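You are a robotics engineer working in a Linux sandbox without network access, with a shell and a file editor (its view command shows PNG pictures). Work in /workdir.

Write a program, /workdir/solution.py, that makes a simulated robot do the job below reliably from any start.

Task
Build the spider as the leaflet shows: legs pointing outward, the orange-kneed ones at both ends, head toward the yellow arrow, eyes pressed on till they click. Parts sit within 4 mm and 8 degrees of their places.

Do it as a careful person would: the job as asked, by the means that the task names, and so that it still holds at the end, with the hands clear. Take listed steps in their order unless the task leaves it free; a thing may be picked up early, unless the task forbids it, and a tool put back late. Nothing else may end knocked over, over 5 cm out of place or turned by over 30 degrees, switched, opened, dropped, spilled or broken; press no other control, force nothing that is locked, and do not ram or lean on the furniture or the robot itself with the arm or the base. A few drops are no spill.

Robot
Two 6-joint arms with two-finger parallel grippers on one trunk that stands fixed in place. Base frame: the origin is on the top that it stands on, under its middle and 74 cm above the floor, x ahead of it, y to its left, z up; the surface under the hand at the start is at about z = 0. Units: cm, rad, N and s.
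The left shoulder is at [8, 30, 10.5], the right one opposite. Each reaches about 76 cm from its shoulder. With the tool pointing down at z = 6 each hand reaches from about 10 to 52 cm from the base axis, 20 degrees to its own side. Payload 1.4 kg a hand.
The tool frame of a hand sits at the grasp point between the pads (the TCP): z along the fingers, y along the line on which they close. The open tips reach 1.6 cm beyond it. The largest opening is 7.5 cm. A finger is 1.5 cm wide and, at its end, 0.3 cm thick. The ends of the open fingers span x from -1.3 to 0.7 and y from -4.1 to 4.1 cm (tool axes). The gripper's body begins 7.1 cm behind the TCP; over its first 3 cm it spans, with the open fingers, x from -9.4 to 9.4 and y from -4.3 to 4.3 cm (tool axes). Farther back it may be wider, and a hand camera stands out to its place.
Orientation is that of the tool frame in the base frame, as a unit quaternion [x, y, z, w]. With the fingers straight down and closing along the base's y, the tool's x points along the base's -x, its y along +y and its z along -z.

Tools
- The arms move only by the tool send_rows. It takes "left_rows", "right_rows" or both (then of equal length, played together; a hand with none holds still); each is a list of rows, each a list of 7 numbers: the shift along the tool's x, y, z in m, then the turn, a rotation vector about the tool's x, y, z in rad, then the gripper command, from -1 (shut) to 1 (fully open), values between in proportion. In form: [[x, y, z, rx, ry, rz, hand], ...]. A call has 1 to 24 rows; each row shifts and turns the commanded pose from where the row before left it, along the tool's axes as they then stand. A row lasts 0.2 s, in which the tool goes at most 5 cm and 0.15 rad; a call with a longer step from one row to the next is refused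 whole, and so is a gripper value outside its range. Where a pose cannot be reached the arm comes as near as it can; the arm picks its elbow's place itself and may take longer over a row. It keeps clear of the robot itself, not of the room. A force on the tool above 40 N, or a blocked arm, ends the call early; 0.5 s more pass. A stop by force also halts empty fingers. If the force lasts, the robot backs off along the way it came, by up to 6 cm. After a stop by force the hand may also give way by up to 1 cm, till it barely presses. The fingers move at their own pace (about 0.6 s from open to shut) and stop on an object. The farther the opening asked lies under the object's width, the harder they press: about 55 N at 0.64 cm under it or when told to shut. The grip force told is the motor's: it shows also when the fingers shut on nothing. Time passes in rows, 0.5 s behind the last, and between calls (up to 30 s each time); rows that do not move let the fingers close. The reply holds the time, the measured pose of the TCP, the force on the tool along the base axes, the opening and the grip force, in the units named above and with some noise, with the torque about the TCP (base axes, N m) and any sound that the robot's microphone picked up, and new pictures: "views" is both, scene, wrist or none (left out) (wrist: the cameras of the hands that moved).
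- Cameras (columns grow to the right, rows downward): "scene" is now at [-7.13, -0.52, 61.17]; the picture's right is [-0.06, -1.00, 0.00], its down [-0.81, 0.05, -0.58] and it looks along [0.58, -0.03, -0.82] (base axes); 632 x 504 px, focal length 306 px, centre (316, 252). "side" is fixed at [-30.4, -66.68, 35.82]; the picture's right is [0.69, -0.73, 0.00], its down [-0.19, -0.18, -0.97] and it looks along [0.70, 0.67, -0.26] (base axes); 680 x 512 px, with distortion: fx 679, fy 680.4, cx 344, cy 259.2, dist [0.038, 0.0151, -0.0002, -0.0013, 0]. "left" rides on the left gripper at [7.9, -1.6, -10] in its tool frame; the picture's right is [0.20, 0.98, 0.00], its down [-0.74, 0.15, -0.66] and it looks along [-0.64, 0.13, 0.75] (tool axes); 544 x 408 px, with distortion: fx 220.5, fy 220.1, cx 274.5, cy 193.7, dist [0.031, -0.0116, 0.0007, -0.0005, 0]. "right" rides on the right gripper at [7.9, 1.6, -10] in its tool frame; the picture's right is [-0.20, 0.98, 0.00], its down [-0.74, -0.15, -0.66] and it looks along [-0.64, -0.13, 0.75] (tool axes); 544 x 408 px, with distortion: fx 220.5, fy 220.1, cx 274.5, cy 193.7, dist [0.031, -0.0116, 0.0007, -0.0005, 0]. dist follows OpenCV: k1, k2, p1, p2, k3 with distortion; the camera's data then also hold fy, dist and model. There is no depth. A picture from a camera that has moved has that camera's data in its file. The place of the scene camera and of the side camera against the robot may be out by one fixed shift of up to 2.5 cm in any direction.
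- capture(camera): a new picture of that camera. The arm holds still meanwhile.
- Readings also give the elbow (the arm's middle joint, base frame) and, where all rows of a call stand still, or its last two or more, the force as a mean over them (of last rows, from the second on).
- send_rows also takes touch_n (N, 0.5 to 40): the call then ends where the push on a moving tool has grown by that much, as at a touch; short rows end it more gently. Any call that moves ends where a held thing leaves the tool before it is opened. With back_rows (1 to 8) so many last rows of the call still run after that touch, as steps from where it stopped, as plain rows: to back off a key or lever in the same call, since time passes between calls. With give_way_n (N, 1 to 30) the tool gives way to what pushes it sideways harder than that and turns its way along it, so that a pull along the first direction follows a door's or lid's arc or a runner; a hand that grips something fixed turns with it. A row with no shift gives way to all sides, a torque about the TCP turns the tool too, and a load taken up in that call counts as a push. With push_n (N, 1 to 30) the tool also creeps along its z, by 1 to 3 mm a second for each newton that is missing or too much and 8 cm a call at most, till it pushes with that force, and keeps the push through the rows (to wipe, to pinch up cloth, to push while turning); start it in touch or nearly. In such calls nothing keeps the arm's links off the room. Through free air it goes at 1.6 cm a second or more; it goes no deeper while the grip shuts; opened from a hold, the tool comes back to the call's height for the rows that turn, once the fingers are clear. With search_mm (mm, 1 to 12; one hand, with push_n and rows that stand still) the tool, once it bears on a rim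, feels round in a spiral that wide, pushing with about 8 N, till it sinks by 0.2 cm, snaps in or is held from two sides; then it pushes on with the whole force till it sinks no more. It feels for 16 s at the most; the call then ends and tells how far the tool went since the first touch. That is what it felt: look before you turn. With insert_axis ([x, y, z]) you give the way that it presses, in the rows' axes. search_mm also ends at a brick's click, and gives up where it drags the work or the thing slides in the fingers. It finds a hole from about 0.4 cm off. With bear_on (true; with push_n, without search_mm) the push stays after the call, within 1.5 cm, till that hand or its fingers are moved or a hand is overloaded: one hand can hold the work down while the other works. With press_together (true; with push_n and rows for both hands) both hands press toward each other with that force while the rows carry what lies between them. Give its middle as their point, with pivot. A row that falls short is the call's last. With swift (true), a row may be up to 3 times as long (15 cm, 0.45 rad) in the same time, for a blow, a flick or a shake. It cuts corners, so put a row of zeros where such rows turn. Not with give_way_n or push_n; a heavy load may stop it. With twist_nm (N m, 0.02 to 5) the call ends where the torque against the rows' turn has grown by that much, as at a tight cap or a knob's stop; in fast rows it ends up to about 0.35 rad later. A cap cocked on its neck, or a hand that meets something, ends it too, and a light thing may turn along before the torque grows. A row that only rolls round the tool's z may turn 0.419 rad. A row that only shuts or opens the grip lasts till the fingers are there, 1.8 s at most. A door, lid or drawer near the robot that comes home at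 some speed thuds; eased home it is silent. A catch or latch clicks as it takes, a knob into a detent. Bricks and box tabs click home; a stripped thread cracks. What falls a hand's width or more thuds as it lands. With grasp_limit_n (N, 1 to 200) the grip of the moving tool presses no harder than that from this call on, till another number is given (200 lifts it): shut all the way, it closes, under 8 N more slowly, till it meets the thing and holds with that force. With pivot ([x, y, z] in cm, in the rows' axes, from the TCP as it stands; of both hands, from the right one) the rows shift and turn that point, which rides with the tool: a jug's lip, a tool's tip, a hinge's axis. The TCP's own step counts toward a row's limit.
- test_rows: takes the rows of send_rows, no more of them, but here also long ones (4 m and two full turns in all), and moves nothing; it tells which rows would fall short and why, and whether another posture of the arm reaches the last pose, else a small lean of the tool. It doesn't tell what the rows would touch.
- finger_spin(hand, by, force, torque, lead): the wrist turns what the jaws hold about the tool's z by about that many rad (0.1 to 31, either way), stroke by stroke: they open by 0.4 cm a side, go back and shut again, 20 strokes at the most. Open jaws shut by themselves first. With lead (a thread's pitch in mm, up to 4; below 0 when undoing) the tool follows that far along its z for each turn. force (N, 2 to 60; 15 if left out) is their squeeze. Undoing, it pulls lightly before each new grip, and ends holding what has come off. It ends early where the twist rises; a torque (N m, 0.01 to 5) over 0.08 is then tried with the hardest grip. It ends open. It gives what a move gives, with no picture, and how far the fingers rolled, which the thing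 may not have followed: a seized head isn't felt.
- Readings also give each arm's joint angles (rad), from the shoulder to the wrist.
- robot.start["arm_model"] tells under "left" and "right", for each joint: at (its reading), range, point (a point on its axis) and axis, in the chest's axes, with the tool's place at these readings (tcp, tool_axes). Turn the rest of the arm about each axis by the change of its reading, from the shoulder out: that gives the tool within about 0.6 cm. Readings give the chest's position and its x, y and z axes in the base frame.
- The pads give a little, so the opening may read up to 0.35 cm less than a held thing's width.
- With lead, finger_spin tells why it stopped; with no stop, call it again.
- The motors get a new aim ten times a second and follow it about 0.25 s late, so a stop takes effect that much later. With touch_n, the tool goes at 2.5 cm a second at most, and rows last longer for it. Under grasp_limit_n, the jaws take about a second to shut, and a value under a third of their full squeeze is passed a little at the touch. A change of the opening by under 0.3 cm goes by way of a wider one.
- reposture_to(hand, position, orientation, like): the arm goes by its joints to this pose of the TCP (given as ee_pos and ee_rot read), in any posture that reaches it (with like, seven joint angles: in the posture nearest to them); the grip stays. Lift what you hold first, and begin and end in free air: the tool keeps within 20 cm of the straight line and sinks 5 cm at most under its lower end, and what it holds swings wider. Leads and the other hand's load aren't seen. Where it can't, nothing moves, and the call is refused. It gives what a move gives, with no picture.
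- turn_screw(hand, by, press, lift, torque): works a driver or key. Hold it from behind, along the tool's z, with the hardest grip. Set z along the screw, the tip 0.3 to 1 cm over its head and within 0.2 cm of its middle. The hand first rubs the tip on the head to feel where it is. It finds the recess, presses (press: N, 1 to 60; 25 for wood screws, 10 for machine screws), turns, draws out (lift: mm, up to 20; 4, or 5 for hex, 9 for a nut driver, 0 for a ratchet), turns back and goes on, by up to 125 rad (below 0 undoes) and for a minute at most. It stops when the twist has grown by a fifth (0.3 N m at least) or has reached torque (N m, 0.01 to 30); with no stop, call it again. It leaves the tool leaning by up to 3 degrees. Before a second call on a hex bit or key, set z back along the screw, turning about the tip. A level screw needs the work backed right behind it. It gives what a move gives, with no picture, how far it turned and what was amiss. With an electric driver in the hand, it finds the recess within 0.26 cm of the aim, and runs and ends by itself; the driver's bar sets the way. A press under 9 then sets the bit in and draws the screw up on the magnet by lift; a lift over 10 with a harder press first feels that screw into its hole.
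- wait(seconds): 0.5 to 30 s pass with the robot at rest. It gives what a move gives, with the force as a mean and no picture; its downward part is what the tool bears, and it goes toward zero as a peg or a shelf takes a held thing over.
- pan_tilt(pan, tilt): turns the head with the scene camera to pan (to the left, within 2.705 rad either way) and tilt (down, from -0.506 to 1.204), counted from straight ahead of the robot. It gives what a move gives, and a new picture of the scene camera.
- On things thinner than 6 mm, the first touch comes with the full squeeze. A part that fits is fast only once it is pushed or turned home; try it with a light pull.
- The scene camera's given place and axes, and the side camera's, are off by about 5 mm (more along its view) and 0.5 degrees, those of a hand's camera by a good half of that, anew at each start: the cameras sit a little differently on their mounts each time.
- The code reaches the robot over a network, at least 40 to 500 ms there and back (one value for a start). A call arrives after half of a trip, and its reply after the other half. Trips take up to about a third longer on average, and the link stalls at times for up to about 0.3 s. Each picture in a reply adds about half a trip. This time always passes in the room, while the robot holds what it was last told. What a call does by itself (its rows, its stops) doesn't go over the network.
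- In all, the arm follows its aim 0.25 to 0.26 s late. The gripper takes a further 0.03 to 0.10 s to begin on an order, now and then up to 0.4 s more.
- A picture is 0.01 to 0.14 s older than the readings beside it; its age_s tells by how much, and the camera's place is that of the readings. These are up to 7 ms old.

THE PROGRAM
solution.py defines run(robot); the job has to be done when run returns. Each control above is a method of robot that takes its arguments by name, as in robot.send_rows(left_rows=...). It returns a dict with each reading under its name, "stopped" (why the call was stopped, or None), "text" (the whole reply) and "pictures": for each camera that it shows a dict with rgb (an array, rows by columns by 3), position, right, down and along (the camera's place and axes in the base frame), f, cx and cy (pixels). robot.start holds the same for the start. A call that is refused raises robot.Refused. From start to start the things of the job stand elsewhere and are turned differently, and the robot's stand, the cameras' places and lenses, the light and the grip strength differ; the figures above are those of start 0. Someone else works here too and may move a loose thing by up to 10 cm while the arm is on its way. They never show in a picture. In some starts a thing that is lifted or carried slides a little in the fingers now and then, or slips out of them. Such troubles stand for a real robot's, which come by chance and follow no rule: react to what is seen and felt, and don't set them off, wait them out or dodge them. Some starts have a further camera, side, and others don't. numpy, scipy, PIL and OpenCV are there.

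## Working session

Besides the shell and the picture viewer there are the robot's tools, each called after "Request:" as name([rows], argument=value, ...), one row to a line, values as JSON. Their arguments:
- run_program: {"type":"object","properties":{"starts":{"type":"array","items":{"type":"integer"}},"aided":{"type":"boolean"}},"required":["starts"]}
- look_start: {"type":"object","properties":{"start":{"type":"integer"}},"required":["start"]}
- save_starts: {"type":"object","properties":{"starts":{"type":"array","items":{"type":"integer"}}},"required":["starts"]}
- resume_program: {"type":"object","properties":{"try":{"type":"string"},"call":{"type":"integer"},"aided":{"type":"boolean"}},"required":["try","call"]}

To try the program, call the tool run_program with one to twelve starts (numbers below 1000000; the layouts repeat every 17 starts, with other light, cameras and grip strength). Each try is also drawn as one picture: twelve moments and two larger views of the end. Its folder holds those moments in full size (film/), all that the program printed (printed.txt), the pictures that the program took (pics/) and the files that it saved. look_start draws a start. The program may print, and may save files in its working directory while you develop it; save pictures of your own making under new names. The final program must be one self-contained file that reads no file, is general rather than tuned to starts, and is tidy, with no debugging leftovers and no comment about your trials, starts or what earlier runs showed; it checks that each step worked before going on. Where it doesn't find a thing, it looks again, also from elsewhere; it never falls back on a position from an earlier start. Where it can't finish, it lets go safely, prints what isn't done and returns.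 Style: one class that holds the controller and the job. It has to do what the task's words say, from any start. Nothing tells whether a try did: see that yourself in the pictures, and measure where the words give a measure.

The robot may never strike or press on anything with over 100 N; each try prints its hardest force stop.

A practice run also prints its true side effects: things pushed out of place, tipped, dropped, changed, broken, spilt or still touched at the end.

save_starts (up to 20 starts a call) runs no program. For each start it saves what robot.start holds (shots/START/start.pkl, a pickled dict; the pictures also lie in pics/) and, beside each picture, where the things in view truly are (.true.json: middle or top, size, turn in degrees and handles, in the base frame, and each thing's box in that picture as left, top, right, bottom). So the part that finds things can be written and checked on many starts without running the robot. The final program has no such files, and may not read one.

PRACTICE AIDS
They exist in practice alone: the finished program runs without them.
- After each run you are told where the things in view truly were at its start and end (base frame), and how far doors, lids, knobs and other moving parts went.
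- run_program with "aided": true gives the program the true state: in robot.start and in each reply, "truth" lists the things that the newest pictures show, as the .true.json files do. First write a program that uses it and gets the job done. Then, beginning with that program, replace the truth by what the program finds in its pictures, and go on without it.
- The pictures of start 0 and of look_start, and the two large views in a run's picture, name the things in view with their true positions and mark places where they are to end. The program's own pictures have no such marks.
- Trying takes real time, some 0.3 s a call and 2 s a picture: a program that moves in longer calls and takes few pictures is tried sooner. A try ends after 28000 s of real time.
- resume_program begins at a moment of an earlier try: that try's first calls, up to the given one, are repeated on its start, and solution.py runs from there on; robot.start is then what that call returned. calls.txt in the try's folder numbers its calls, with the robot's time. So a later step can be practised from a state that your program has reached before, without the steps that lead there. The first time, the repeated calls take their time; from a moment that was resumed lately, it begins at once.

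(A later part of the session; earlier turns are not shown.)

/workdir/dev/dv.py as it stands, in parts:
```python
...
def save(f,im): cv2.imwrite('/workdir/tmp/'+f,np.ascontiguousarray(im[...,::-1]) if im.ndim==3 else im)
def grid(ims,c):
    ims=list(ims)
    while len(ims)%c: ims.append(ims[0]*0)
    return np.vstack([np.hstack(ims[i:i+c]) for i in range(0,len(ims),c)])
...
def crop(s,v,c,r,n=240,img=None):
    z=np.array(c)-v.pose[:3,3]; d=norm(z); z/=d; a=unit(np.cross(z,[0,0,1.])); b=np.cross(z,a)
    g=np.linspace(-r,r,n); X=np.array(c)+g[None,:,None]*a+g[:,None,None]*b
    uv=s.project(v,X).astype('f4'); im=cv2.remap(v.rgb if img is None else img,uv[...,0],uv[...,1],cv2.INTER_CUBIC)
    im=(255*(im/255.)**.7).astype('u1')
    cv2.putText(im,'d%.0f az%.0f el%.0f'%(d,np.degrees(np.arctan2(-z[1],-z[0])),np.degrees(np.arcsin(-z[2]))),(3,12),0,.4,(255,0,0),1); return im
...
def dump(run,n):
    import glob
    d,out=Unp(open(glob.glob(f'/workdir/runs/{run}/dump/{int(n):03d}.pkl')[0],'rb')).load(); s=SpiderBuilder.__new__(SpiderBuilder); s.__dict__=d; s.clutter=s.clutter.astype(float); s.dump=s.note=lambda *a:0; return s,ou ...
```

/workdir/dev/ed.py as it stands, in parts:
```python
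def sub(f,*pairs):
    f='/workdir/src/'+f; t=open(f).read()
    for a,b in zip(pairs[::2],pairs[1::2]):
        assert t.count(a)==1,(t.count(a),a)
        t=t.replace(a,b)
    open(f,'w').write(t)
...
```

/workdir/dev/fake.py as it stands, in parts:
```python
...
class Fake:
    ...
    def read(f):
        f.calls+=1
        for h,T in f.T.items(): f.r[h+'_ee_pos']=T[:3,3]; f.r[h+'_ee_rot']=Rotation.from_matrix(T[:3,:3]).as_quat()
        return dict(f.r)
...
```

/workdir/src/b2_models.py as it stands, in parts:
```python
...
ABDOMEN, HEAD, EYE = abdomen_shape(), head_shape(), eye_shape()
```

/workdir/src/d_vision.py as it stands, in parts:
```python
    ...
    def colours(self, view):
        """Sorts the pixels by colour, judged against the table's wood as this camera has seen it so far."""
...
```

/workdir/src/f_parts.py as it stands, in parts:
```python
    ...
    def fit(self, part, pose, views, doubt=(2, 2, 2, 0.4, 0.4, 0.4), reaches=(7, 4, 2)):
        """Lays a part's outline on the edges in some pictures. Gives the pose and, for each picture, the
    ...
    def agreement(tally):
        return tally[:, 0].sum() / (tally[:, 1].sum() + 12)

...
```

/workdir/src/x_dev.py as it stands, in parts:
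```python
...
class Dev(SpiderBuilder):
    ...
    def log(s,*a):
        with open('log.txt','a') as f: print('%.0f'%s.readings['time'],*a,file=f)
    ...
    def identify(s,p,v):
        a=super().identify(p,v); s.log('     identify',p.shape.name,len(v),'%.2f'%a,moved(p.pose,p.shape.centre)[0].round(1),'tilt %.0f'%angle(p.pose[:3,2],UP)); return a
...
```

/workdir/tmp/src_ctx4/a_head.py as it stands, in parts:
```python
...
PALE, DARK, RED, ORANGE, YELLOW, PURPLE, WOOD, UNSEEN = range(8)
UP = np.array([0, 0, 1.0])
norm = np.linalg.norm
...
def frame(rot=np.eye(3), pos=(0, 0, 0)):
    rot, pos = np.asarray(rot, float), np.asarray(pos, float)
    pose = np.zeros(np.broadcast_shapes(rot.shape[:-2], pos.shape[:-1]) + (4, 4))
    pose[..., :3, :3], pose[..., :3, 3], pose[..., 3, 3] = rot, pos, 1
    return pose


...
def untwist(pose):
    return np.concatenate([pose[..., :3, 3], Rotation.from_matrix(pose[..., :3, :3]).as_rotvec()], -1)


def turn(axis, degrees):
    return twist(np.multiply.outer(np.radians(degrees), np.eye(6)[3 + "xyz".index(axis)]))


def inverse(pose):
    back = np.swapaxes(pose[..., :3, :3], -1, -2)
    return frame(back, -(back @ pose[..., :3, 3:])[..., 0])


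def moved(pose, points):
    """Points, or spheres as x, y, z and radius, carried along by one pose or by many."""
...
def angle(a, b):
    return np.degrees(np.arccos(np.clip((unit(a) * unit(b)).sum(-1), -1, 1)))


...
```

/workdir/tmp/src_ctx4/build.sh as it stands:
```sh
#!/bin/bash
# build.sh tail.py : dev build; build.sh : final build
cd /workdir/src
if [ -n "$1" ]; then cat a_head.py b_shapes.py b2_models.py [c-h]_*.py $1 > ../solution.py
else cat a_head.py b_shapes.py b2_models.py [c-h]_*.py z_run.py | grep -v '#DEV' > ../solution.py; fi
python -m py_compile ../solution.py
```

```bash
cd /workdir; cat src/f_parts.py src/g_plan.py
```

```text
    # ------------------------------------------------------------------------ seeing parts

    def surroundings(self, part):
        things = [(other.pose, other.shape.solids) for other in self.parts if other is not part]
        things += [(stand, STAND_SOLIDS[side]) for side, stand in self.stands.items()]
        return things + [(self.board, BOARD_SOLIDS), (np.eye(4), self.fixtures)]

    def outline(self, view, shape, pose):
        """Points on the outline of each solid of a shape, their outward normals in the picture and their solids."""
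        points, normals, owners = [], [], []
        for number, piece in enumerate(shape.solids):
            pixels = self.project(view, moved(pose, piece.corners))
            ring = cv2.convexHull(pixels.astype(np.float32), returnPoints=False)[:, 0]
            ring = np.r_[ring, ring[0]]
            sides = np.diff(pixels[ring], axis=0)
            length = np.r_[0, np.cumsum(norm(sides, axis=1) + 1e-6)]
            count = int(np.clip(length[-1] / 3, 6, 70))
            places = (np.arange(count) + 0.5) * length[-1] / count
            points.append(np.stack([np.interp(places, length, column) for column in piece.corners[ring].T], -1))
            normals.append(unit(sides[np.searchsorted(length, places) - 1])[:, ::-1] * (1, -1))
            owners.append(np.full(count, number))
        return np.vstack(points), np.vstack(normals), np.concatenate(owners)

    def showing_edges(self, view, part, pose):
        """The points of the outline where an edge must show, the colour on one side and the normal away from it."""
        points, normals, owners = self.outline(view, part.shape, pose)
        pixels = self.project(view, moved(pose, points))
        probes = np.r_[pixels - normals, pixels + 1.2 * normals, pixels + 3.5 * normals]
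        things = [(pose, part.shape.solids)] + self.surroundings(part) + view.robot
        thing, piece, (inner, outer, farther) = trace(view.pose[:3, 3], self.rays(view, probes), things).reshape(3, 3, -1)
        usable = (thing[0] == 0) & (piece[0] == owners) & (self.at(view.labels, probes).reshape(3, -1) != UNSEEN).all(0)
        usable &= (outer != inner) & (farther != inner) & (outer != UNSEEN) & (farther != UNSEEN)
        usable &= (inner != PALE) | (outer == farther)
        normals[inner == PALE] *= -1
        return points[usable], normals[usable], np.where((inner == PALE) & (outer != DARK), outer, inner)[usable]

    def match_edges(self, view, pixels, normals, colours, reach):
        """How far along its normal each point is from the edge of its colour, and whether there is such an edge."""
        offsets = np.arange(-reach - 3, reach + 3.1, 0.5)
        across = pixels[:, None] + offsets[:, None] * normals[:, None]
        labels, wanted = self.at(view.labels, across), colours[:, None]
        same = 1.0 * ((labels == wanted) | (labels == ORANGE) & (wanted == RED))
        ends = ndimage.correlate1d(same, np.r_[np.ones(4), np.zeros(3), -np.ones(4)] / 4, mode="nearest")
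        profile = np.stack([self.between(view.rgb[..., k], across) for k in range(3)], -1)
        profile = np.concatenate([profile, 1.5 * np.diff(profile)], -1)
        steepness = norm(ndimage.gaussian_filter1d(profile, 1.4, axis=1, order=1), axis=-1)
        ends[colours == WOOD] = (steepness[colours == WOOD] > view.grain) & (np.abs(offsets) < 3)
        rise = ndimage.gaussian_filter1d(np.log(profile[..., 1] + 10), 1.4, axis=1, order=1)
        ends[colours == PALE] = ((rise > 0.03) & (steepness > view.grain))[colours == PALE]
        gaps, value = self.peak(steepness, np.maximum(ends - 0.3, 0) * np.sqrt(steepness), offsets)
        return gaps, value > 0.5

    def fit(self, part, pose, views, doubt=(2, 2, 2, 0.4, 0.4, 0.4), reaches=(7, 4, 2)):
        """Lays a part's outline on the edges in some pictures. Gives the pose and, for each picture, the
        numbers of the outline's points that met their edge and of those that should have."""
        expected, slides = pose, np.zeros((len(views), 2))
        for reach in reaches:
            edges = [(view, *self.showing_edges(view, part, pose)) for view in views]
            for _ in range(2):
                matches, tally = [], []
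                for (view, points, normals, colours), slide in zip(edges, slides):
                    pixels = self.project(view, moved(pose, points)) + slide
                    gaps, found = self.match_edges(view, pixels, normals, colours, reach)
                    scale = view.focal[0] / norm(view.pose[:3, 3] - pose[:3, 3])
                    matches.append((view, points[found], normals[found], (gaps + normals @ slide)[found], view.play * scale))
                    tally.append(((found & (np.abs(gaps) < 0.7 + 0.04 * scale)).sum(), len(found)))
                pose, slides = self.adjust(pose, matches, expected, doubt, 0.5 + reach / 5, part.shape.centre)
        return pose, np.array(tally)

    @staticmethod
    def agreement(tally):
        return tally[:, 0].sum() / (tally[:, 1].sum() + 12)

    def telling(self, views, part):
        """The pictures that show a part, the best first."""
        points = moved(part.pose, part.shape.spheres[:, :3])
        worth = [np.mean(self.at(view.clear, self.project(view, points)) != UNSEEN) / norm(view.pose[:3, 3] - points[0])
                 for view in views]
        return [views[i] for i in np.argsort(worth)[::-1] if worth[i] > 0][:6]

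    def identify(self, part, views):
        """Finds out how a part lies whose middle is roughly known. Tells how well that agrees with the pictures."""
        shape = part.shape
        poses = [part.pose]
        if shape in LEGS:
            knee = frame(pos=shape.solids[2].centre) @ turn("y", -8)
            poses.append(part.pose @ knee @ turn("z", 180) @ inverse(knee))
        else:
            rots = (turn("z", np.arange(0, 360, 36))[:, None] @ shape.lies).reshape(-1, 4, 4)[:, :3, :3]
            poses += list(frame(rots, moved(part.pose, shape.centre)) @ frame(pos=-shape.centre))
        for used, reaches, keep in ((3, (7,), 20), (6, (5, 3), 4), (6, (3, 2), 1)):
            fits = sorted((self.fit(part, pose, views[:used], reaches=reaches) for pose in poses),
                          key=lambda fit: -self.agreement(fit[1]))
            poses = [pose for pose, _ in fits[:keep]]
        pose, tally = fits[0]
        if np.radians(angle(pose[:3, 2], UP)) * shape.radius < 0.33:
            pose = frame(pointing(UP, pose[:3, 1]), moved(pose, shape.centre)[0]) @ frame(pos=-shape.centre)
        elif shape is EYE:
            pose = frame(pointing(pose[:3, 2], UP), pose[:3, 3])
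        part.pose = pose
        return self.agreement(tally) * ((tally[:, 0] > 6).sum() > 1)

    def colour_fields(self, views, low, high):
        """For black, red and bare ground: a grid of half centimetres with the share of the pictures that
        show this colour there, where no known thing accounts for it."""
        xs, ys, zs = (np.arange(a, b, 0.5) for a, b in zip(low, high))
        counts = np.zeros((4, len(xs), len(ys), len(zs)), np.uint8)
        things = [(part.pose, part.shape.solids) for part in self.parts]
        for view in views:
            known = self.covered(view, things + [(self.board, BOARD_SOLIDS[1:]), (np.eye(4), self.fixtures)], step=2)
            eyes = self.covered(view, [thing for thing in things if thing[1] is EYE.solids])
            labels = np.where(np.where(view.clear == RED, eyes, known), np.uint8(UNSEEN), view.clear)
            for k in np.flatnonzero(zs > 0):
                seen = self.at(labels, self.project(view, lattice(xs, ys, zs[k]))).reshape(len(xs), -1)
                counts[..., k] += np.array([(seen == DARK) | (seen == ORANGE), seen == RED,
                                            (seen == WOOD) | (seen == PURPLE), seen != UNSEEN])
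        counts[:, [0, -1]] = counts[:, :, [0, -1]] = 0
        return dict(zip((DARK, RED, WOOD), counts[:3] / (counts[3] + np.float32(0.8))))

    def guesses(self, shape, fields, low, lying):
        """Yields parts where their shape best fills the fields of colour, as they lie by themselves or anyhow."""
        field = fields[shape.colour].copy()

        def cells(poses, points):
            index = np.rint(2 * (moved(poses, points) - low)).astype(int)
            return tuple(np.moveaxis(np.clip(index, 0, np.array(field.shape) - 1), -1, 0))

        def score(poses, count=None):
            return (field[cells(poses, shape.core[:count])].mean(1)
                    + 0.6 * fields[WOOD][cells(poses, shape.halo[:count])].mean(1))

        seeds = low + 0.5 * np.argwhere((field > 0.55) & (ndimage.uniform_filter(fields[WOOD], 13) > 0.15))
        stock = []
        for _ in range(12 if len(seeds) else 0):
            poses = turn("z", self.random.uniform(0, 360, 10000)) @ self.random.choice(shape.lies, 10000)
            if not lying:
                poses = twist(self.random.normal(size=(10000, 6)) * (0, 0, 4, 0.7, 0.7, 0)) @ poses
            anchors = (poses @ frame(pos=self.random.choice(shape.core, 10000)))[:, :3, 3]
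            steps = self.random.choice(seeds, 10000) - anchors
            poses = (frame(pos=steps) @ poses)[np.abs(steps[:, 2] - 0.8) < (1.2 if lying else 9)]
            stock.append(poses[np.argsort(-score(poses, 16))[:200]])
        while stock:
            best = np.concatenate([poses[np.argsort(-score(poses))[:6]] for poses in stock])
            poses, values = self.climb(score, best, np.repeat([0.6, 1.2 / shape.radius], 3), shape.centre, 20)
            if values[0] < 0.65:
                return
            part = Record(shape=shape, pose=poses[0], studied=False)
            yield part
            field[cells(poses[0], shape.bulk)] = 0
            if self.parts and self.parts[-1] is part:
                field[cells(part.pose, shape.bulk)] = fields[shape.colour][cells(part.pose, shape.bulk)] = 0

    def discover(self, views, low, high, lying, closely):
        """Looks in some pictures for the missing parts between two corners, and closely at doubtful ones if asked."""
        for shape in filter(self.missing, (EYE, ABDOMEN, LONG_LEG, SHORT_LEG, HEAD)):
            guesses = self.guesses(shape, self.colour_fields(views, low, high), low, lying)
            for part in islice(guesses, self.missing(shape) + (6 if shape in LEGS and not closely else 2)):
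                telling = self.telling(views, part)
                agreement = self.identify(part, telling) if telling else 0
                if self.gap(moved(part.pose, shape.spheres), self.part_spheres()) > -0.7 and (
                        agreement > (0.5 if shape is EYE else 0.62) or closely and agreement > 0.2 and self.study(part)):
                    self.parts.append(part)
                if not self.missing(shape):
                    break

    def study(self, part):
        """Looks closely at a part from several sides. Tells whether it is there."""
        pose, middle = part.pose, moved(part.pose, part.shape.centre)[0]
        arm = min(self.arms, key=lambda arm: norm(arm.base - middle))
        self.park(self.other(arm))
        views = []
        for count, enough in ((3, 0.72), (5, 0.5)):
            while len(views) < count:
                self.face(arm, middle, 10.5 + 1.3 * part.shape.radius, views, (35, 55), part)
                views.append(self.look(arm))
            self.dump("study", views, part)  #DEV
            part.studied = self.identify(part, views) > enough
            if part.studied:
                break
            part.pose = pose
        return part.studied

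    def missing(self, shape):
        return sum(step.shape is shape for step in self.steps) - sum(part.shape is shape for part in self.parts)

    def find_stands(self):
        """A stand is wherever legs stand in a row beside the board."""
        for side in (1, -1):
            legs = np.array([part.pose for part in self.parts if part.shape in LEGS and part.pose[2, 2] > 0.95
                             and side * (part.pose[1, 3] - self.board[1, 3]) > 15])
            if len(legs) > 3 or len(legs) and side not in self.stands:
                ends = legs[np.argsort(legs[:, 1, 3])[[0, -1]], :2, 3]
                across = np.r_[ends[1] - ends[0], 0] + legs[:, :3, 1].mean(0)
                self.stands[side] = frame(pointing(UP, across), [*ends.mean(0), 0])

    def map_clutter(self, views):
        """Marks as free the room through which the bare table was seen, that round the things of the job, and all above."""
        points = lattice(*map(np.arange, MAP_SIZE)) + MAP_CORNER
        bare, seen = np.zeros((2, len(points)))
        for view in views:
            pixels = self.project(view, points)
            shown = self.at(view.clear, pixels) != UNSEEN
            bare += shown & (self.at(cv2.blur((view.clear == WOOD).astype(np.float32), (5, 5)), pixels) > 0.6)
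            seen += shown
        free = (bare > np.minimum(0.4 * seen, 1)) | (beyond_board(moved(inverse(self.board), points)) < 3)
        for stand in self.stands.values():
            free |= (np.abs(moved(inverse(stand), points)[:, :2]) < (19, 11.5)).all(1)
        for pose, half in self.robot_boxes():
            free |= (np.abs(points - pose[:3, 3]) < np.add(half, (5, 5, 20))).all(1)
        self.free |= free.reshape(MAP_SIZE)
        for *centre, radius in self.part_spheres():
            low, high = (np.maximum(np.rint(centre - MAP_CORNER + reach), 0).astype(int) for reach in (-radius - 2, radius + 3))
            self.free[tuple(map(slice, low, high))] = True
        self.free = np.logical_or.accumulate(self.free, axis=2)
        self.clutter = ndimage.distance_transform_edt(self.free | (ndimage.uniform_filter(1.0 * self.free, 3) > 0.87)) - 0.5

    def survey(self, near=None):
        """Looks over the work area, or round a point, for missing parts and for things that are in the way."""
        middle, half = ((29, self.board[1, 3]), (27, 50)) if near is None else (near[:2], (13, 13))
        low, high = np.r_[np.subtract(middle, half), -0.25], np.r_[np.add(middle, half), 14]
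        cells = lattice(*(np.arange(a + 3, b, 5) for a, b in zip(low[:2], high)), [3])
        views = []
        for arm in self.arms:
            for _ in range(round((15 if near is None else 6) * np.clip(0.5 + cells[:, 1] * arm.side / 40, 0, 1).mean())):
                self.park(self.other(arm))
                views.append(self.look_over(arm, cells, views))
        self.dump("survey", views, low, high)  #DEV
        for lying, closely in ((True, False), (False, False), (True, True), (False, True)):
            self.discover(views, low, high, lying, closely)
            self.find_stands()
            self.map_clutter(views)
            if len(self.parts) == len(self.steps):
                return

    # ---------------------------------------------------------------------------- planning

    def holds(self, part, pose, among=True, grips=None):
        """For each arm and grasp, how awkward it is to take or leave a part in a pose; infinite if impossible."""
        grips = grips or part.shape
        tools = pose @ grips.grasps
        stages = np.stack([tools, tools @ shift(z=-BACK / 2), tools @ shift(z=-BACK), shift(z=part.shape.lift) @ tools])
        costs = np.full((2, len(tools)), np.inf)
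        for arm, cost, wanted in zip(self.arms, costs, np.broadcast_to(among, costs.shape)):
            rows = np.flatnonzero(wanted & (tools[:, 2, 2] < 0.05))
            q = self.joints(arm, stages[:, rows])
            leeway = np.minimum(self.leeway(arm, q), 1.1 - np.nan_to_num(np.abs(q - q[0]).max(-1))).min(0)
            room, obstacles = np.where(leeway > 0, FAR, -1), self.obstacles(arm, part)
            for width in np.unique(grips.widths):
                for stage in q:
                    left = (room > -0.1) & (grips.widths[rows] == width)
                    if left.any():
                        room[left] = np.minimum(room[left], self.room(arm, stage[left], obstacles, width + LET_GO))
            fits, rows = room > -0.1, rows[room > -0.1]
            cost[rows] = (grips.costs[rows] + 15 * np.exp(-room[fits] / 0.35) + 5 * np.exp(-leeway[fits] / 0.15)
                          + 3 * (1 + tools[rows, 2, 2]))
        return costs

    def stops(self, part, count, rests):
        """Poses in which a part can be put down on the way to its goal: on bare, level places and in the stands.
        They stay the same from move to move till something goes wrong, so that a way once begun is kept."""
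        shape, random = part.shape, np.random.default_rng(self.setbacks)
        places = (28, self.board[1, 3]) + random.normal(size=(4000, 2)) * (8, 20)
        poses = shift(*places.T) @ turn("z", random.uniform(0, 360, 4000)) @ random.choice(rests, 4000)
        spread = moved(poses, shape.spheres[:, :3])[:, :, None] + oval(1, 1, 0, count=6) * (shape.spheres[:, 3].max() + 1.5)
        ground = np.zeros(spread.shape[:-1])
        for pose, half in self.boxes():
            over = (np.abs((spread - pose[:3, 3]) @ pose[:3, :2]) < half[:2]).all(-1)
            ground = np.maximum(ground, over * (pose[2, 3] + half[2]))
        low, high = ground.min((1, 2)), ground.max((1, 2))
        poses = (shift(z=high) @ poses)[(low == high) & (high <= BOARD_TOP)]
        spheres = moved(poses, shape.spheres)
        poses = poses[(self.gap(spheres, self.part_spheres(part)) > 2) & (self.fixed_gap(spheres + (0, 0, 2, 0)) > 1.5)]
        sockets = [stand @ socket @ half_turn for stand in self.stands.values() for socket in STAND_SOCKETS
                   for half_turn in turn("z", [0, 180]) if shape in LEGS]
        return ([Record(pose=pose, socket=False, last=False) for pose in poses[:count]]
                + [Record(pose=pose, socket=True, last=False) for pose in sockets
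                   if self.gap(moved(pose, shape.spheres), self.part_spheres(part)) > 1])

    def route(self, part, goal, takes, detours):
        """The first move of the easiest way to the goal, by way of at most some stops where the part is taken anew."""
        stops = [Record(pose=goal @ spin, socket=True, last=True) for spin in part.shape.spins]
        ends = len(stops)
        stops += self.stops(part, detours, part.shape.rests) if detours else []
        holds = np.array([self.holds(part, stop.pose, np.isfinite(takes) | (detours > 0)) for stop in stops])
        rest = np.where(np.arange(len(stops)) < ends, 0, np.inf)
        for _ in range(5):
            onward = holds + rest[:, None, None]
            rest[ends:] = REGRASP + (holds + onward.min(0)).min((1, 2))[ends:]
        total = takes + onward
        stop, arm, grasp = np.unravel_index(total.argmin(), total.shape)
        return Record(cost=total.min(), part=part, arm=self.arms[arm], grasp=part.shape.grasps[grasp],
                      width=part.shape.widths[grasp], stop=stops[stop])

    def plan(self, parts, goal):
        """The easiest move that brings one of some parts nearer to a goal."""
        takes = [self.holds(part, part.pose) for part in parts]
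        for detours, good in ((0, 2 * REGRASP), (60, 3.5 * REGRASP), (250, np.inf)):
            move = min((self.route(part, goal, take, detours) for part, take in zip(parts, takes)), key=lambda move: move.cost)
            if move.cost < good:
                return move
        raise RuntimeError(f"no hand can bring the {parts[0].shape.name} to its place")

    def refuge(self, arm):
        """A stop that suits the way in which a part sits in the fingers."""
        part = arm.part
        grips = Record(grasps=inverse(arm.grip)[None], widths=np.array([self.opening(arm)]), costs=np.zeros(1))
        as_held = frame(part.pose[:3, :3])
        for rests in (part.shape.rests, [shift(z=-moved(as_held, part.shape.corners)[:, 2].min()) @ as_held]):
            stops = self.stops(part, 150, rests)
            costs = [self.holds(part, stop.pose, [[arm is one] for one in self.arms], grips).min() for stop in stops]
            if np.isfinite(costs).any():
                return stops[np.argmin(costs)]
        raise RuntimeError(f"there is no place to put the {part.shape.name} down")
```

```bash
cd /workdir/dev; ls; cat dv.py w1.py p7.py lg.sh ed.py; grep -n -i -E "eye|study|TROUBLE" ../runs/022_start41/log.txt | cut -c1-200 | head -60
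```

```text
C0.pkl
C1.pkl
C2.pkl
C3.pkl
C4.pkl
C5.pkl
M.npy
b1.py
b2.py
b3.py
b4.py
b5.py
b6.py
b7.py
base.py
c1.py
c2.py
cal0.py
dv.py
e1.py
e2.py
e3.py
e4.py
e5.py
e6.py
ed.py
f1.py
fake.py
j1.py
k1.py
k2.py
k3.py
kin.py
lg.sh
lib0.py
m1.py
m2.py
m3.py
m4.py
m5.py
p1.py
p2.py
p3.py
p4.py
p5.py
p6.py
p7.py
p8.py
p9.py
r1.py
s1.py
s2.py
s3.py
smoke.py
st.py
t1.py
v1.py
v2.py
v3.py
v4.py
vis0.py
w1.py
w2.py
x2.py
x3.py
x4.py
import sys,pickle,time; sys.path.insert(0,'/workdir')
from solution import *
import solution
np.set_printoptions(precision=2,suppress=True,linewidth=170)
def load(run,f='out.pkl'):
    d,out=pickle.load(open(f'/workdir/runs/{run}/{f}','rb')); s=SpiderBuilder.__new__(SpiderBuilder); s.__dict__=d; return s,out
def save(f,im): cv2.imwrite('/workdir/tmp/'+f,np.ascontiguousarray(im[...,::-1]) if im.ndim==3 else im)
def grid(ims,c):
    ims=list(ims)
    while len(ims)%c: ims.append(ims[0]*0)
    return np.vstack([np.hstack(ims[i:i+c]) for i in range(0,len(ims),c)])
def dots(im,uv,c=(0,255,0),r=1):
    for p in uv.reshape(-1,2): cv2.circle(im,tuple(int(a) for a in np.rint(p*8)),int(r*8),c,-1,cv2.LINE_AA,3)
    return im
PAL=np.array([[230,230,230],[0,0,0],[255,0,0],[255,140,0],[255,255,0],[130,60,220],[150,170,110],[0,160,200]],'u1')
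def crop(s,v,c,r,n=240,img=None):
    z=np.array(c)-v.pose[:3,3]; d=norm(z); z/=d; a=unit(np.cross(z,[0,0,1.])); b=np.cross(z,a)
    g=np.linspace(-r,r,n); X=np.array(c)+g[None,:,None]*a+g[:,None,None]*b
    uv=s.project(v,X).astype('f4'); im=cv2.remap(v.rgb if img is None else img,uv[...,0],uv[...,1],cv2.INTER_CUBIC)
    im=(255*(im/255.)**.7).astype('u1')
    cv2.putText(im,'d%.0f az%.0f el%.0f'%(d,np.degrees(np.arctan2(-z[1],-z[0])),np.degrees(np.arcsin(-z[2]))),(3,12),0,.4,(255,0,0),1); return im
class Unp(pickle.Unpickler):
    def persistent_load(s,n): return {x.name:x for x in (*LEGS,ABDOMEN,HEAD,EYE)}[n]
def dump(run,n):
    import glob
    d,out=Unp(open(glob.glob(f'/workdir/runs/{run}/dump/{int(n):03d}.pkl')[0],'rb')).load(); s=SpiderBuilder.__new__(SpiderBuilder); s.__dict__=d; s.clutter=s.clutter.astype(float); s.dump=s.note=lambda *a:0; return s,out[1:]
# w1.py run r n n n : overlay around the part's origin
from dv import *
import os
run,r=sys.argv[1],float(sys.argv[2]); ims=[]; n=330
def over(s,v,part,pose,c,r,n):
    P,N,C=s.showing_edges(v,part,pose); im=crop(s,v,c,r,n)
    z=c-v.pose[:3,3]; d=norm(z); z/=d; a=unit(np.cross(z,[0,0,1.])); b=np.cross(z,a)
    f=lambda X:(((X-v.pose[:3,3])@np.c_[a,b])/((X-v.pose[:3,3])@z)[:,None]*d/r+1)/2*(n-1)
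    dots(im,f(moved(pose,s.outline(v,part.shape,pose)[0])),(0,120,255),.5)
    if len(P):
        g,ok=s.match_edges(v,s.project(v,moved(pose,P)),N,C,2); ok&=abs(g)<1.5; uv=f(moved(pose,P)); dots(im,uv[ok],r=.8); dots(im,uv[~ok],(255,0,255),.8)
    for S,h in [(x,.45) for x in LEG_SOCKETS]+[(HEAD_SOCKET,.56),(ABDOMEN_SOCKET,.675)]: dots(im,f(moved(s.board@S,square(h,0))),(255,0,0),1)
    return im
for k in sys.argv[3:]:
    s,(V,p,doubt,pose,best)=dump(run,k)
    if "REFIT" in os.environ: [setattr(v,"labels",s.colours(v)) for v in V]; p0=pose; pose,t=s.fit(p,pose,V,doubt); print(k,best,t.tolist(),untwist(inverse(p0)@pose)*np.repeat([10,57.3],3))
    for v in V: ims.append(over(s,v,p,pose,moved(pose,(0,0,-1) if r<4 and p.shape is not EYE else p.shape.centre)[0],r,n)); cv2.putText(ims[-1],'#%s %s'%(k,v.camera),(3,n-5),0,.4,(255,0,0),1)
save('a.png',grid(ims,min(4,len(ims))))
from dv import *
s,_=dump(sys.argv[1],sys.argv[2]); p=[p for p in s.parts if p.shape.name==sys.argv[3] and all(x.part is not p for x in s.steps)][int(sys.argv[4]) if len(sys.argv)>4 else 0]
T=p.pose@p.shape.grasps; print(moved(p.pose,p.shape.centre),angle(p.pose[:3,2],UP),np.isfinite(s.holds(p,p.pose)).sum(1))
for arm in s.arms:
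    q=s.joints(arm,np.stack([T,T@shift(z=-5),shift(z=3)@T])); L=s.leeway(arm,q); ok=np.flatnonzero((L[0]>0)&(T[:,2,2]<.05)); R=[]
    for i in ok:
        m=np.min; got=[]
        np.min=lambda a,**k:(got.append(np.ravel(a)),m(a,**k))[1]
        s.room(arm,q[0,i][None],s.obstacles(arm,p),p.shape.widths[i]+.6); np.min=m; R.append(got[-1])
    print(arm.name,len(ok),'own offaxis body fing fixed tips')
    for k in np.argsort([-r.min() for r in R])[:5]: i=ok[k]; print(p.shape.widths[i],R[k],L[:,i],np.degrees(q[0,i]).round())
im=np.hstack([np.clip(s.clutter[::-1,::-1,z]*40+20,0,255).astype('u1')[:,30:170] for z in (1,4)]); im=cv2.cvtColor(im,cv2.COLOR_GRAY2RGB)
for x,y,_,_ in s.part_spheres(): im[int(round(64-x)),int(round(69-y))]=(255,0,0)
save('a.png',cv2.resize(im,None,fx=4,fy=4,interpolation=cv2.INTER_NEAREST))
#!/bin/bash
# lg.sh runglob : troubles and non-leg moves
for f in /workdir/runs/$1/log.txt; do echo "== $(echo $f | cut -d/ -f4) moves $(grep -c MOVE $f) hover $(grep -c hover $f) sunk $(grep -c sunk $f) $(tail -1 $f)"; grep -E "MOVE (abd|head|eye)|MOVE.*False|TROUBLE|TEXT|CAPTURE|Error" $f | tr -s ' ' | sed 's/\[ /[/g; s/\(\.[0-9]\)[0-9]/\1/g; s/MOVE //; s/cost //' | cut -c1-${2:-130}; done
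def sub(f,*pairs):
    f='/workdir/src/'+f; t=open(f).read()
    for a,b in zip(pairs[::2],pairs[1::2]):
        assert t.count(a)==1,(t.count(a),a)
        t=t.replace(a,b)
    open(f,'w').write(t)
def method(f,name,new):
    import re
    f='/workdir/src/'+f; t=open(f).read()
    m=re.search(r'(    @staticmethod\n)?    def '+name+r'\(.*?\n\n(?=    [@d#]|\n|\Z)',t,re.S); assert m,name
    open(f,'w').write(t[:m.start()]+(new.strip('\n')+'\n\n' if new.strip() else '')+t[m.end():])
2:178      identify eye 4 0.73 [28.9 16.9  1.4] tilt 0
3:178      identify eye 3 0.73 [42.4 17.3  1. ] tilt 0
16:208      #2 study
139:862      #30 study
148:966      #33 study
155:1051      #36 study
172:1160      #40 study
173:1160      identify eye 3 0.67 [28.8 17.   1. ] tilt 164
174:1176      #41 study
175:1176      identify eye 5 0.68 [28.9 16.9  1.5] tilt 17
176:1198      #42 study
177:1198      identify eye 3 0.80 [42.5 17.3  0.9] tilt 0
178:1203 MOVE eye left cost 2.0 w1.6 [28.76 17.17  0.55] tilt 17 > [31.74 -2.74  6.3 ] tool 17>30 True
179:1211      #43 locate eye 0.67 [0.03] [-0.01 -0.03 -0.03 -0.14 -0.05  0.01]
183:1234      #44 locate eye 0.59 [0.03, 0.03] [-0.01 -0.   -0.2   3.23 -0.56  0.34]
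192:1270      #46 locate eye 0.53 [0.03, 0.03] [ 0.02 -0.05 -0.06  1.35  1.3   0.01]
207:1351      #48 locate eye 0.00 [0.03, 0.03] [0. 0. 0. 0. 0. 0.]
208:1351 TROUBLE the eye hasn't stayed where it was put
209:1351      #49 trouble
211:1380      identify eye 6 0.75 [37.7 -5.5  2.5] tilt 101
212:1394      #51 study
213:1394      identify eye 3 0.78 [37.7 -5.5  2.5] tilt 100
214:1398 MOVE eye left cost 4.3 w1.6 [42.49 17.32 -0.02] tilt 0 > [31.78 -2.79  6.32] tool 30>30 True
215:1405      #52 locate eye 0.67 [0.03] [-0.    0.02 -0.01  0.06 -0.03  0.01]
220:1434      #53 locate eye 0.82 [0.03, 0.03] [-0.02  0.    0.16 -0.02  1.44  0.06]
228:1464      #55 locate eye 0.78 [0.03, 0.03] [-0.01 -0.06  0.01  0.24  0.08 -0.14]
230:1474 TROUBLE no hand can bring the eye to its place
231:1474      #56 trouble
232:1474 TROUBLE no hand can bring the eye to its place
233:1474      #57 trouble
234:1474 TROUBLE no hand can bring the eye to its place
235:1474      #58 trouble
236:1474 TROUBLE no hand can bring the eye to its place
237:1474      #59 trouble
238:1474 TROUBLE no hand can bring the eye to its place
239:1474      #60 trouble
240:1474 TROUBLE no hand can bring the eye to its place
241:1474      #61 trouble
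242:1474 TROUBLE no hand can bring the eye to its place
243:1474      #62 trouble
244:1474 TROUBLE no hand can bring the eye to its place
245:1474      #63 trouble
246:1474 TROUBLE no hand can bring the eye to its place
247:1474      #64 trouble
248:1474 TROUBLE no hand can bring the eye to its place
249:1474      #65 trouble
```

```bash
cd /workdir/dev; sed -n 178,208p ../runs/022_start41/log.txt | cut -c1-150; cat > y1.py <<'E'
from dv import *
ims=[]
for run,k in zip(sys.argv[1::2],sys.argv[2::2]):
    s,a=dump(run,k); V,p=a[:2]
    pose=a[3] if len(a)>2 else p.pose
    ims+=[crop(s,v,moved(pose,p.shape.centre)[0],2.2,260) for v in V]
save('a.png',grid(ims,5))
E
python y1.py 022_start41 41 022_start41 42 022_start41 43 022_start41 44 022_start41 46
```

```text
1203 MOVE eye left cost 2.0 w1.6 [28.76 17.17  0.55] tilt 17 > [31.74 -2.74  6.3 ] tool 17>30 True
1211      #43 locate eye 0.67 [0.03] [-0.01 -0.03 -0.03 -0.14 -0.05  0.01]
1216    at grasp [0.4  0.1  0.07]
1220    at grasp [ 0.03 -0.06 -0.05]
1221    grip 1.55 1.62
1234      #44 locate eye 0.59 [0.03, 0.03] [-0.01 -0.   -0.2   3.23 -0.56  0.34]
1234      #45 locate head 0.75 [0.03, 0.03] [ 0.02  0.01  0.02 -0.51 -0.07 -0.11]
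1240    hover [0.42 0.13 0.05]
1243    hover [ 0.11  0.13 -0.18]
1247    hover [0.08 0.07 0.16]
1251    hover [-0.01  0.1  -0.14]
1256    sunk -0.05 0.35 [ 0.19 -0.57  1.04] [-0.1 -0.8  1.9] 0
1260    sunk -0.05 0.5 [ 0.31 -0.67  1.02] [-1.5  0.8  0.7] 0
1265    sunk -0.05 0.7 [ 0.67 -0.48  0.51] [-1.7  0.6  0.5] 0
1270      #46 locate eye 0.53 [0.03, 0.03] [ 0.02 -0.05 -0.06  1.35  1.3   0.01]
1270      #47 locate head 0.72 [0.03, 0.03] [ 0.03  0.01 -0.    0.18  0.02 -0.09]
1276    hover [0.33 0.07 0.09]
1280    hover [0.18 0.13 0.01]
1283    hover [ 0.05 -0.04  0.08]
1289    sunk -0.05 0.35 [ 0.35 -0.5   1.  ] [ 1.6 -1.7  2.3] 0
1293    sunk -0.05 0.5 [ 0.43 -0.57  0.96] [-1.1  1.2  0.4] 0
1298    sunk -0.05 0.7 [ 0.64 -0.72  0.39] [ 2.4 -1.6  0.9] 0
1302    sunk 0.5 0.5 [ 0.78 -0.78  0.28] [-0.5 -0.4  1.4] 0
1307    sunk 1 0.5 [ 0.8  -0.88  0.18] [0.4 0.  3. ] 0
1312    sunk 1.6 0.5 [ 0.86 -1.01  0.14] [-1.7  0.5  4.6] 0
1328    sunk 0.5 0.5 [-0.49 -0.02 -0.65] [ 1.7 -1.5  0.2] 0
1333    sunk 1 0.5 [-0.46 -0.2  -0.88] [-0.7  0.  -0.2] 0
1338    sunk 2 0.5 [-0.19 -0.54 -1.04] [ 0.2 -0.6  5.9] 0
1343    sunk 3 0.5 [-0.12 -0.85 -1.09] [-0.5  1.7  6.6] 0
1351      #48 locate eye 0.00 [0.03, 0.03] [0. 0. 0. 0. 0. 0.]
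1351 TROUBLE the eye hasn't stayed where it was put
```

View /workdir/tmp/a.png

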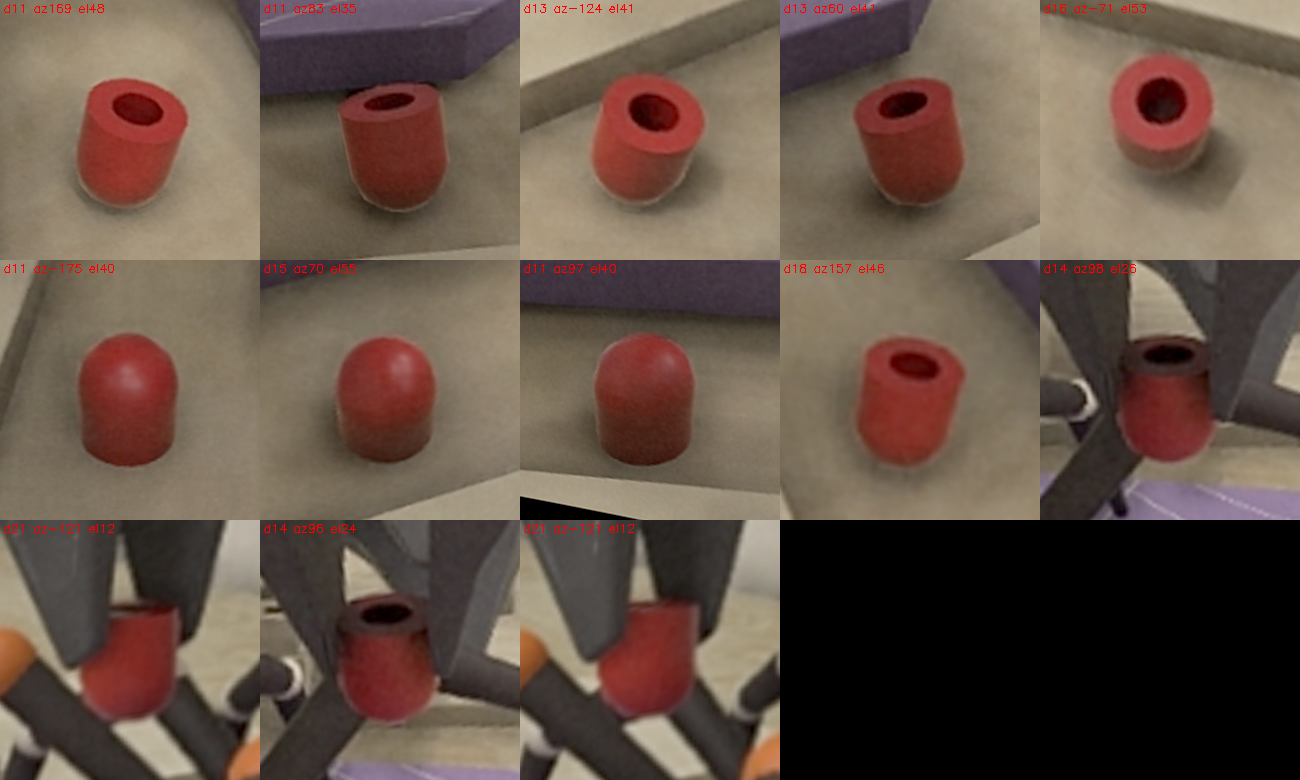

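```bash
cd /workdir/dev; python - <<'E'
from ed import *
sub('f_parts.py',"""        return points[usable], normals[usable], np.where((inner == PALE) & (outer != DARK), outer, inner)[usable]
""","""        colours = np.select([(inner == PALE) & (outer != DARK), (inner == DARK) & (outer == RED)], [outer, PALE], inner)
        return points[usable], normals[usable], colours[usable]
""","np.log(profile[..., 1] + 10), 1.4","np.log(profile[..., 0] + 10), 1.4")
E
../src/build.sh x_dev.py
cat > y2.py <<'E'
from dv import *
import glob,re
for f in sorted(glob.glob('/workdir/runs/%s/log.txt'%sys.argv[1])):
    L=open(f).read().split('\n'); run=f.split('/')[3]
    for a,b in zip(L,L[1:]):
        m=re.search(r'#(\d+) study',a)
        if m and 'identify '+sys.argv[2] in b:
            s,(V,p)=dump(run,m[1]); g=s.identify(p,V); c=frame(pos=p.shape.centre)
            o=[s.fit(p,p.pose@c@turn(ax,d)@inverse(c),V,reaches=(7,5,3,2)) for ax,d in (('x',180),('x',90),('y',90),('z',180))]
            o=[s.agreement(t) for P,t in o if (angle(P[:3,2],p.pose[:3,2])>30 if p.shape is EYE else norm(untwist(inverse(P)@p.pose)[3:])>.5)]
            print(run,m[1],len(V),'was',b.split()[4],'now %.2f'%g,'tilt %.0f'%angle(p.pose[:3,2],UP),np.round(o,2))
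E
python y2.py '022*' eye
```

```text
022_start34 35 3 was 0.91 now 0.91 tilt 0 [0.6  0.37 0.5 ]
022_start34 36 3 was 0.89 now 0.89 tilt 0 [0.58 0.4  0.55]
022_start39 45 3 was 0.92 now 0.92 tilt 0 [0.59 0.35 0.48]
022_start39 46 3 was 0.93 now 0.93 tilt 0 [0.58 0.5  0.35]
022_start41 40 3 was 0.67 now 0.90 tilt 165 [0.66 0.51 0.42]
022_start41 41 5 was 0.68 now 0.88 tilt 165 [0.66 0.5  0.45]
022_start41 42 3 was 0.80 now 0.80 tilt 0 [0.51 0.42]
022_start41 51 3 was 0.78 now 0.80 tilt 99 [0.53 0.51 0.66]
022_start43 57 3 was 0.92 now 0.92 tilt 0 [0.57 0.41 0.42]
022_start43 58 3 was 0.81 now 0.81 tilt 0 [0.61 0.41 0.3 ]
022_start46 41 3 was 0.92 now 0.92 tilt 0 [0.55 0.45]
022_start46 42 3 was 0.90 now 0.90 tilt 0 [0.58 0.49]
022_start49 37 3 was 0.88 now 0.88 tilt 0 [0.58 0.42 0.4 ]
022_start49 38 3 was 0.75 now 0.87 tilt 101 [0.52 0.35 0.38]
```

```bash
cd /workdir/dev; cat > y3.py <<'E'
import glob,re,sys,numpy as np
np.set_printoptions(precision=2,suppress=True,linewidth=170)
D={}
for f in sorted(glob.glob('/workdir/runs/%s/log.txt'%sys.argv[1])):
    prev=None
    for l in open(f):
        m=re.search(r'MOVE (\w+)',l)
        if m: name=m[1]; prev=None
        m=re.search(r'sunk (\S+) (\S+) \[(.*?)\]',l)
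        if m:
            e=np.array(m[3].split(),float); d=float(m[1])
            if d>0 and prev is not None and prev[0]<0: D.setdefault(name,[]).append(np.hypot(*prev[1][:2]))
            prev=d,e
for k,v in D.items(): print(k,len(v),np.sort(v)[::-1][:12])
E
python y3.py '022*'; grep -n -A28 "MOVE head" ../runs/022_start45/log.txt | cut -c1-150 | head -42
```

```text
abdomen 6 [0.09 0.09 0.09 0.06 0.04 0.03]
long 30 [0.1  0.08 0.08 0.08 0.08 0.08 0.08 0.07 0.06 0.05 0.05 0.04]
short 29 [0.11 0.1  0.09 0.08 0.08 0.07 0.07 0.06 0.06 0.06 0.06 0.06]
head 7 [0.36 0.07 0.04 0.04 0.04 0.04 0.01]
eye 12 [0.96 0.25 0.17 0.1  0.08 0.08 0.07 0.06 0.06 0.05 0.05 0.  ]
141:904 MOVE head left cost 14.9 w3.8 [34.1  31.5   3.03] tilt 0 > [40.19  1.2   3.65] tool 23>23 True
142-912      #31 locate head 0.77 [0.03] [-0.1   0.01 -0.07 -0.53  0.47 -0.55]
143-918    at grasp [0.1  0.06 0.16]
144-921    at grasp [ 0.03 -0.08  0.05]
145-922    grip 3.64 3.8
146-933      #32 locate head 0.65 [0.03, 0.03] [ 0.11  0.04  0.15 -0.22 -0.69  0.28]
147-938    hover [-0.09 -0.05  0.14]
148-942    hover [-0.05 -0.02  0.04]
149-948    sunk -0.8 0.35 [-0.03  0.02  0.44] [ 3.2 -2.5  0.5] 0
150-953    sunk 0.5 0.5 [-0.02 -0.01  0.05] [-3.9  4.5  0.7] 0
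151-962      #33 locate head 0.42 [0.03, 0.03] [-0.03  0.05  0.05 -0.01  0.15  2.51]
152-962 TROUBLE the head hasn't stayed where it was put
153-962      #34 trouble
154-994      #35 survey
155-994      identify head 6 0.19 [40.3 -0.3  2.7] tilt 110
156-994      identify head 6 0.23 [40.1  1.9  5. ] tilt 48
157-994      identify head 6 0.19 [36.9 -0.1  2.2] tilt 134
158-994      identify head 6 0.65 [40.1  1.2  5.2] tilt 0
159-1028      #36 study
160-1028      identify head 3 0.60 [40.1  1.2  5.2] tilt 0
161-1039      #37 study
162-1039      identify head 5 0.67 [40.1  1.2  5.2] tilt 0
163:1046 MOVE head left cost 44.3 w3.8 [40.15  1.19  3.68] tilt 0 > [ 21.27 -17.85   1.6 ] tool 22>22 False
164-1086      #38 locate head 0.26 [0.03] [-0.01 -0.01 -0.03 -0.26 -0.18 -0.09]
165-1086 TROUBLE the head is no longer where it was
166-1086      #39 trouble
167-1109      #40 survey
168-1109      identify head 6 0.21 [40.9 -0.2  3.5] tilt 24
169-1109      identify head 6 0.34 [39.9  2.   5. ] tilt 39
170-1109      identify head 5 0.30 [35.2 -1.4  1.9] tilt 129
171-1109      identify head 6 0.69 [40.1  1.2  5.2] tilt 0
172-1146      #41 study
173-1146      identify head 3 0.60 [40.1  1.2  5.2] tilt 0
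174-1162      #42 study
175-1162      identify head 5 0.62 [40.1  1.2  5.2] tilt 0
176:1168 MOVE head left cost 23.9 w3.8 [40.12  1.2   3.7 ] tilt 0 > [40.19  1.2   3.65] tool 23>23 True
177-1178      #43 locate head 0.29 [0.03] [ 0.07  0.02 -0.04  0.64  0.28  0.52]
178-1178 TROUBLE the head is no longer where it was
179-1178      #44 trouble
180-1209      #45 survey
181-1209      identify head 6 0.27 [41.9 -0.3  0.9] tilt 74
182-1209      identify head 6 0.25 [40.6  2.   5. ] tilt 35
```

```bash
cd /workdir/dev; REFIT=1 python w1.py 022_start45 4.5 32 33 38 43; cat r1.py; grep -B8 -A6 -E "sunk -0.8 .*" ../runs/022_start*/log.txt | grep -E "sunk -0.8|MOVE head" | cut -c9-110 | tail -22
```

```text
32 0.648854961832061 [[43, 58], [38, 62]] [ 0.06 -0.06 -0.01 -0.22 -0.22 -0.26]
33 0.42168674698795183 [[5, 35], [31, 39]] [-0.24  0.13  0.15  0.1   0.28  0.59]
38 0.2619047619047619 [[11, 30]] [ 0.19 -0.01  0.02 -0.25 -0.    0.09]
43 0.2909090909090909 [[15, 46]] [-0.06  0.24 -0.01  0.7   0.27  0.57]
from dv import *
ims=[]
for run,k in [a.split(':') for a in sys.argv[1:]]:
    s,(V,p,doubt,pose,best)=dump(run,k); c=moved(pose,p.shape.centre)[0]
    for v in V:
        im=cv2.GaussianBlur(v.rgb.astype('f4'),(0,0),.7)+4; r,g,b=(im/np.median(s.wood[v.camera][-9:],0)*(1.06,1,.81)).transpose(2,0,1)
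        ratio=cv2.applyColorMap(np.clip((r/g-1)*170,0,255).astype('u1'),cv2.COLORMAP_JET)[...,::-1].copy()
        ims+=[crop(s,v,c,2.5,210),crop(s,v,c,2.5,210,ratio),crop(s,v,c,2.5,210,PAL[s.colours(v)])]
save('a.png',grid(ims,6))
022_start34/log.txt:338    sunk -0.8 0.35 [-0.05  0.07  0.54] [-0.7 -0.2 -0.5] 0
022_start34/log.txt:1062    sunk -0.8 0.35 [ 0.02 -0.03  0.6 ] [0.2 0.2 0.3] 0
022_start39/log.txt:464    sunk -0.8 0.35 [-0.04  0.02  0.51] [2.3 1.5 0.4] 0
022_start39/log.txt-1180 MOVE head left cost 11.1 w3.8 [32.52 30.86  3.07] tilt 0 > [30.91 -1.17  3.65
022_start39/log.txt:1218    sunk -0.8 0.35 [-0.02 -0.04  0.84] [ 4.1 -3.4  2. ] 0
022_start41/log.txt:257    sunk -0.8 0.35 [-0.08  0.03  0.18] [ 3.6  2.1 -0.1] 0
022_start41/log.txt:1111    sunk -0.8 0.35 [0.09 0.15 1.69] [-2.9 -1.4  3. ] 0
022_start41/log.txt:1115    sunk -0.8 0.5 [0.14 0.17 1.68] [-3.  -0.1  5.5] 0
022_start41/log.txt:1120    sunk -0.8 0.7 [0.06 0.04 0.63] [1.1 1.8 0. ] 0
022_start43/log.txt:296    sunk -0.8 0.35 [-0.05 -0.04  0.74] [1.2 0.5 0.2] 0
022_start43/log.txt:1580    sunk -0.8 0.35 [0.34 0.11 0.95] [ 3.2 -0.4  0.2] 0
022_start45/log.txt:313    sunk -0.8 0.35 [-0.09  0.01  0.64] [-0.5 -1.5 -0.7] 0
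022_start45/log.txt-904 MOVE head left cost 14.9 w3.8 [34.1  31.5   3.03] tilt 0 > [40.19  1.2   3.65]
022_start45/log.txt:948    sunk -0.8 0.35 [-0.03  0.02  0.44] [ 3.2 -2.5  0.5] 0
022_start46/log.txt-816 MOVE head left cost 20.5 w3.8 [21.67 28.79  3.06] tilt 0 > [28.69  1.32  3.65]
022_start46/log.txt:859    sunk -0.8 0.35 [-0.01  0.01  0.62] [-0.2  0.2 -0.6] 0
022_start49/log.txt:423    sunk -0.8 0.35 [-0.02  0.02  0.26] [-0.7 -0.6 -1. ] 0
022_start49/log.txt:1036    sunk -0.8 0.35 [-0.03  0.02  0.77] [-1.1  1.2 -0.2] 0
```

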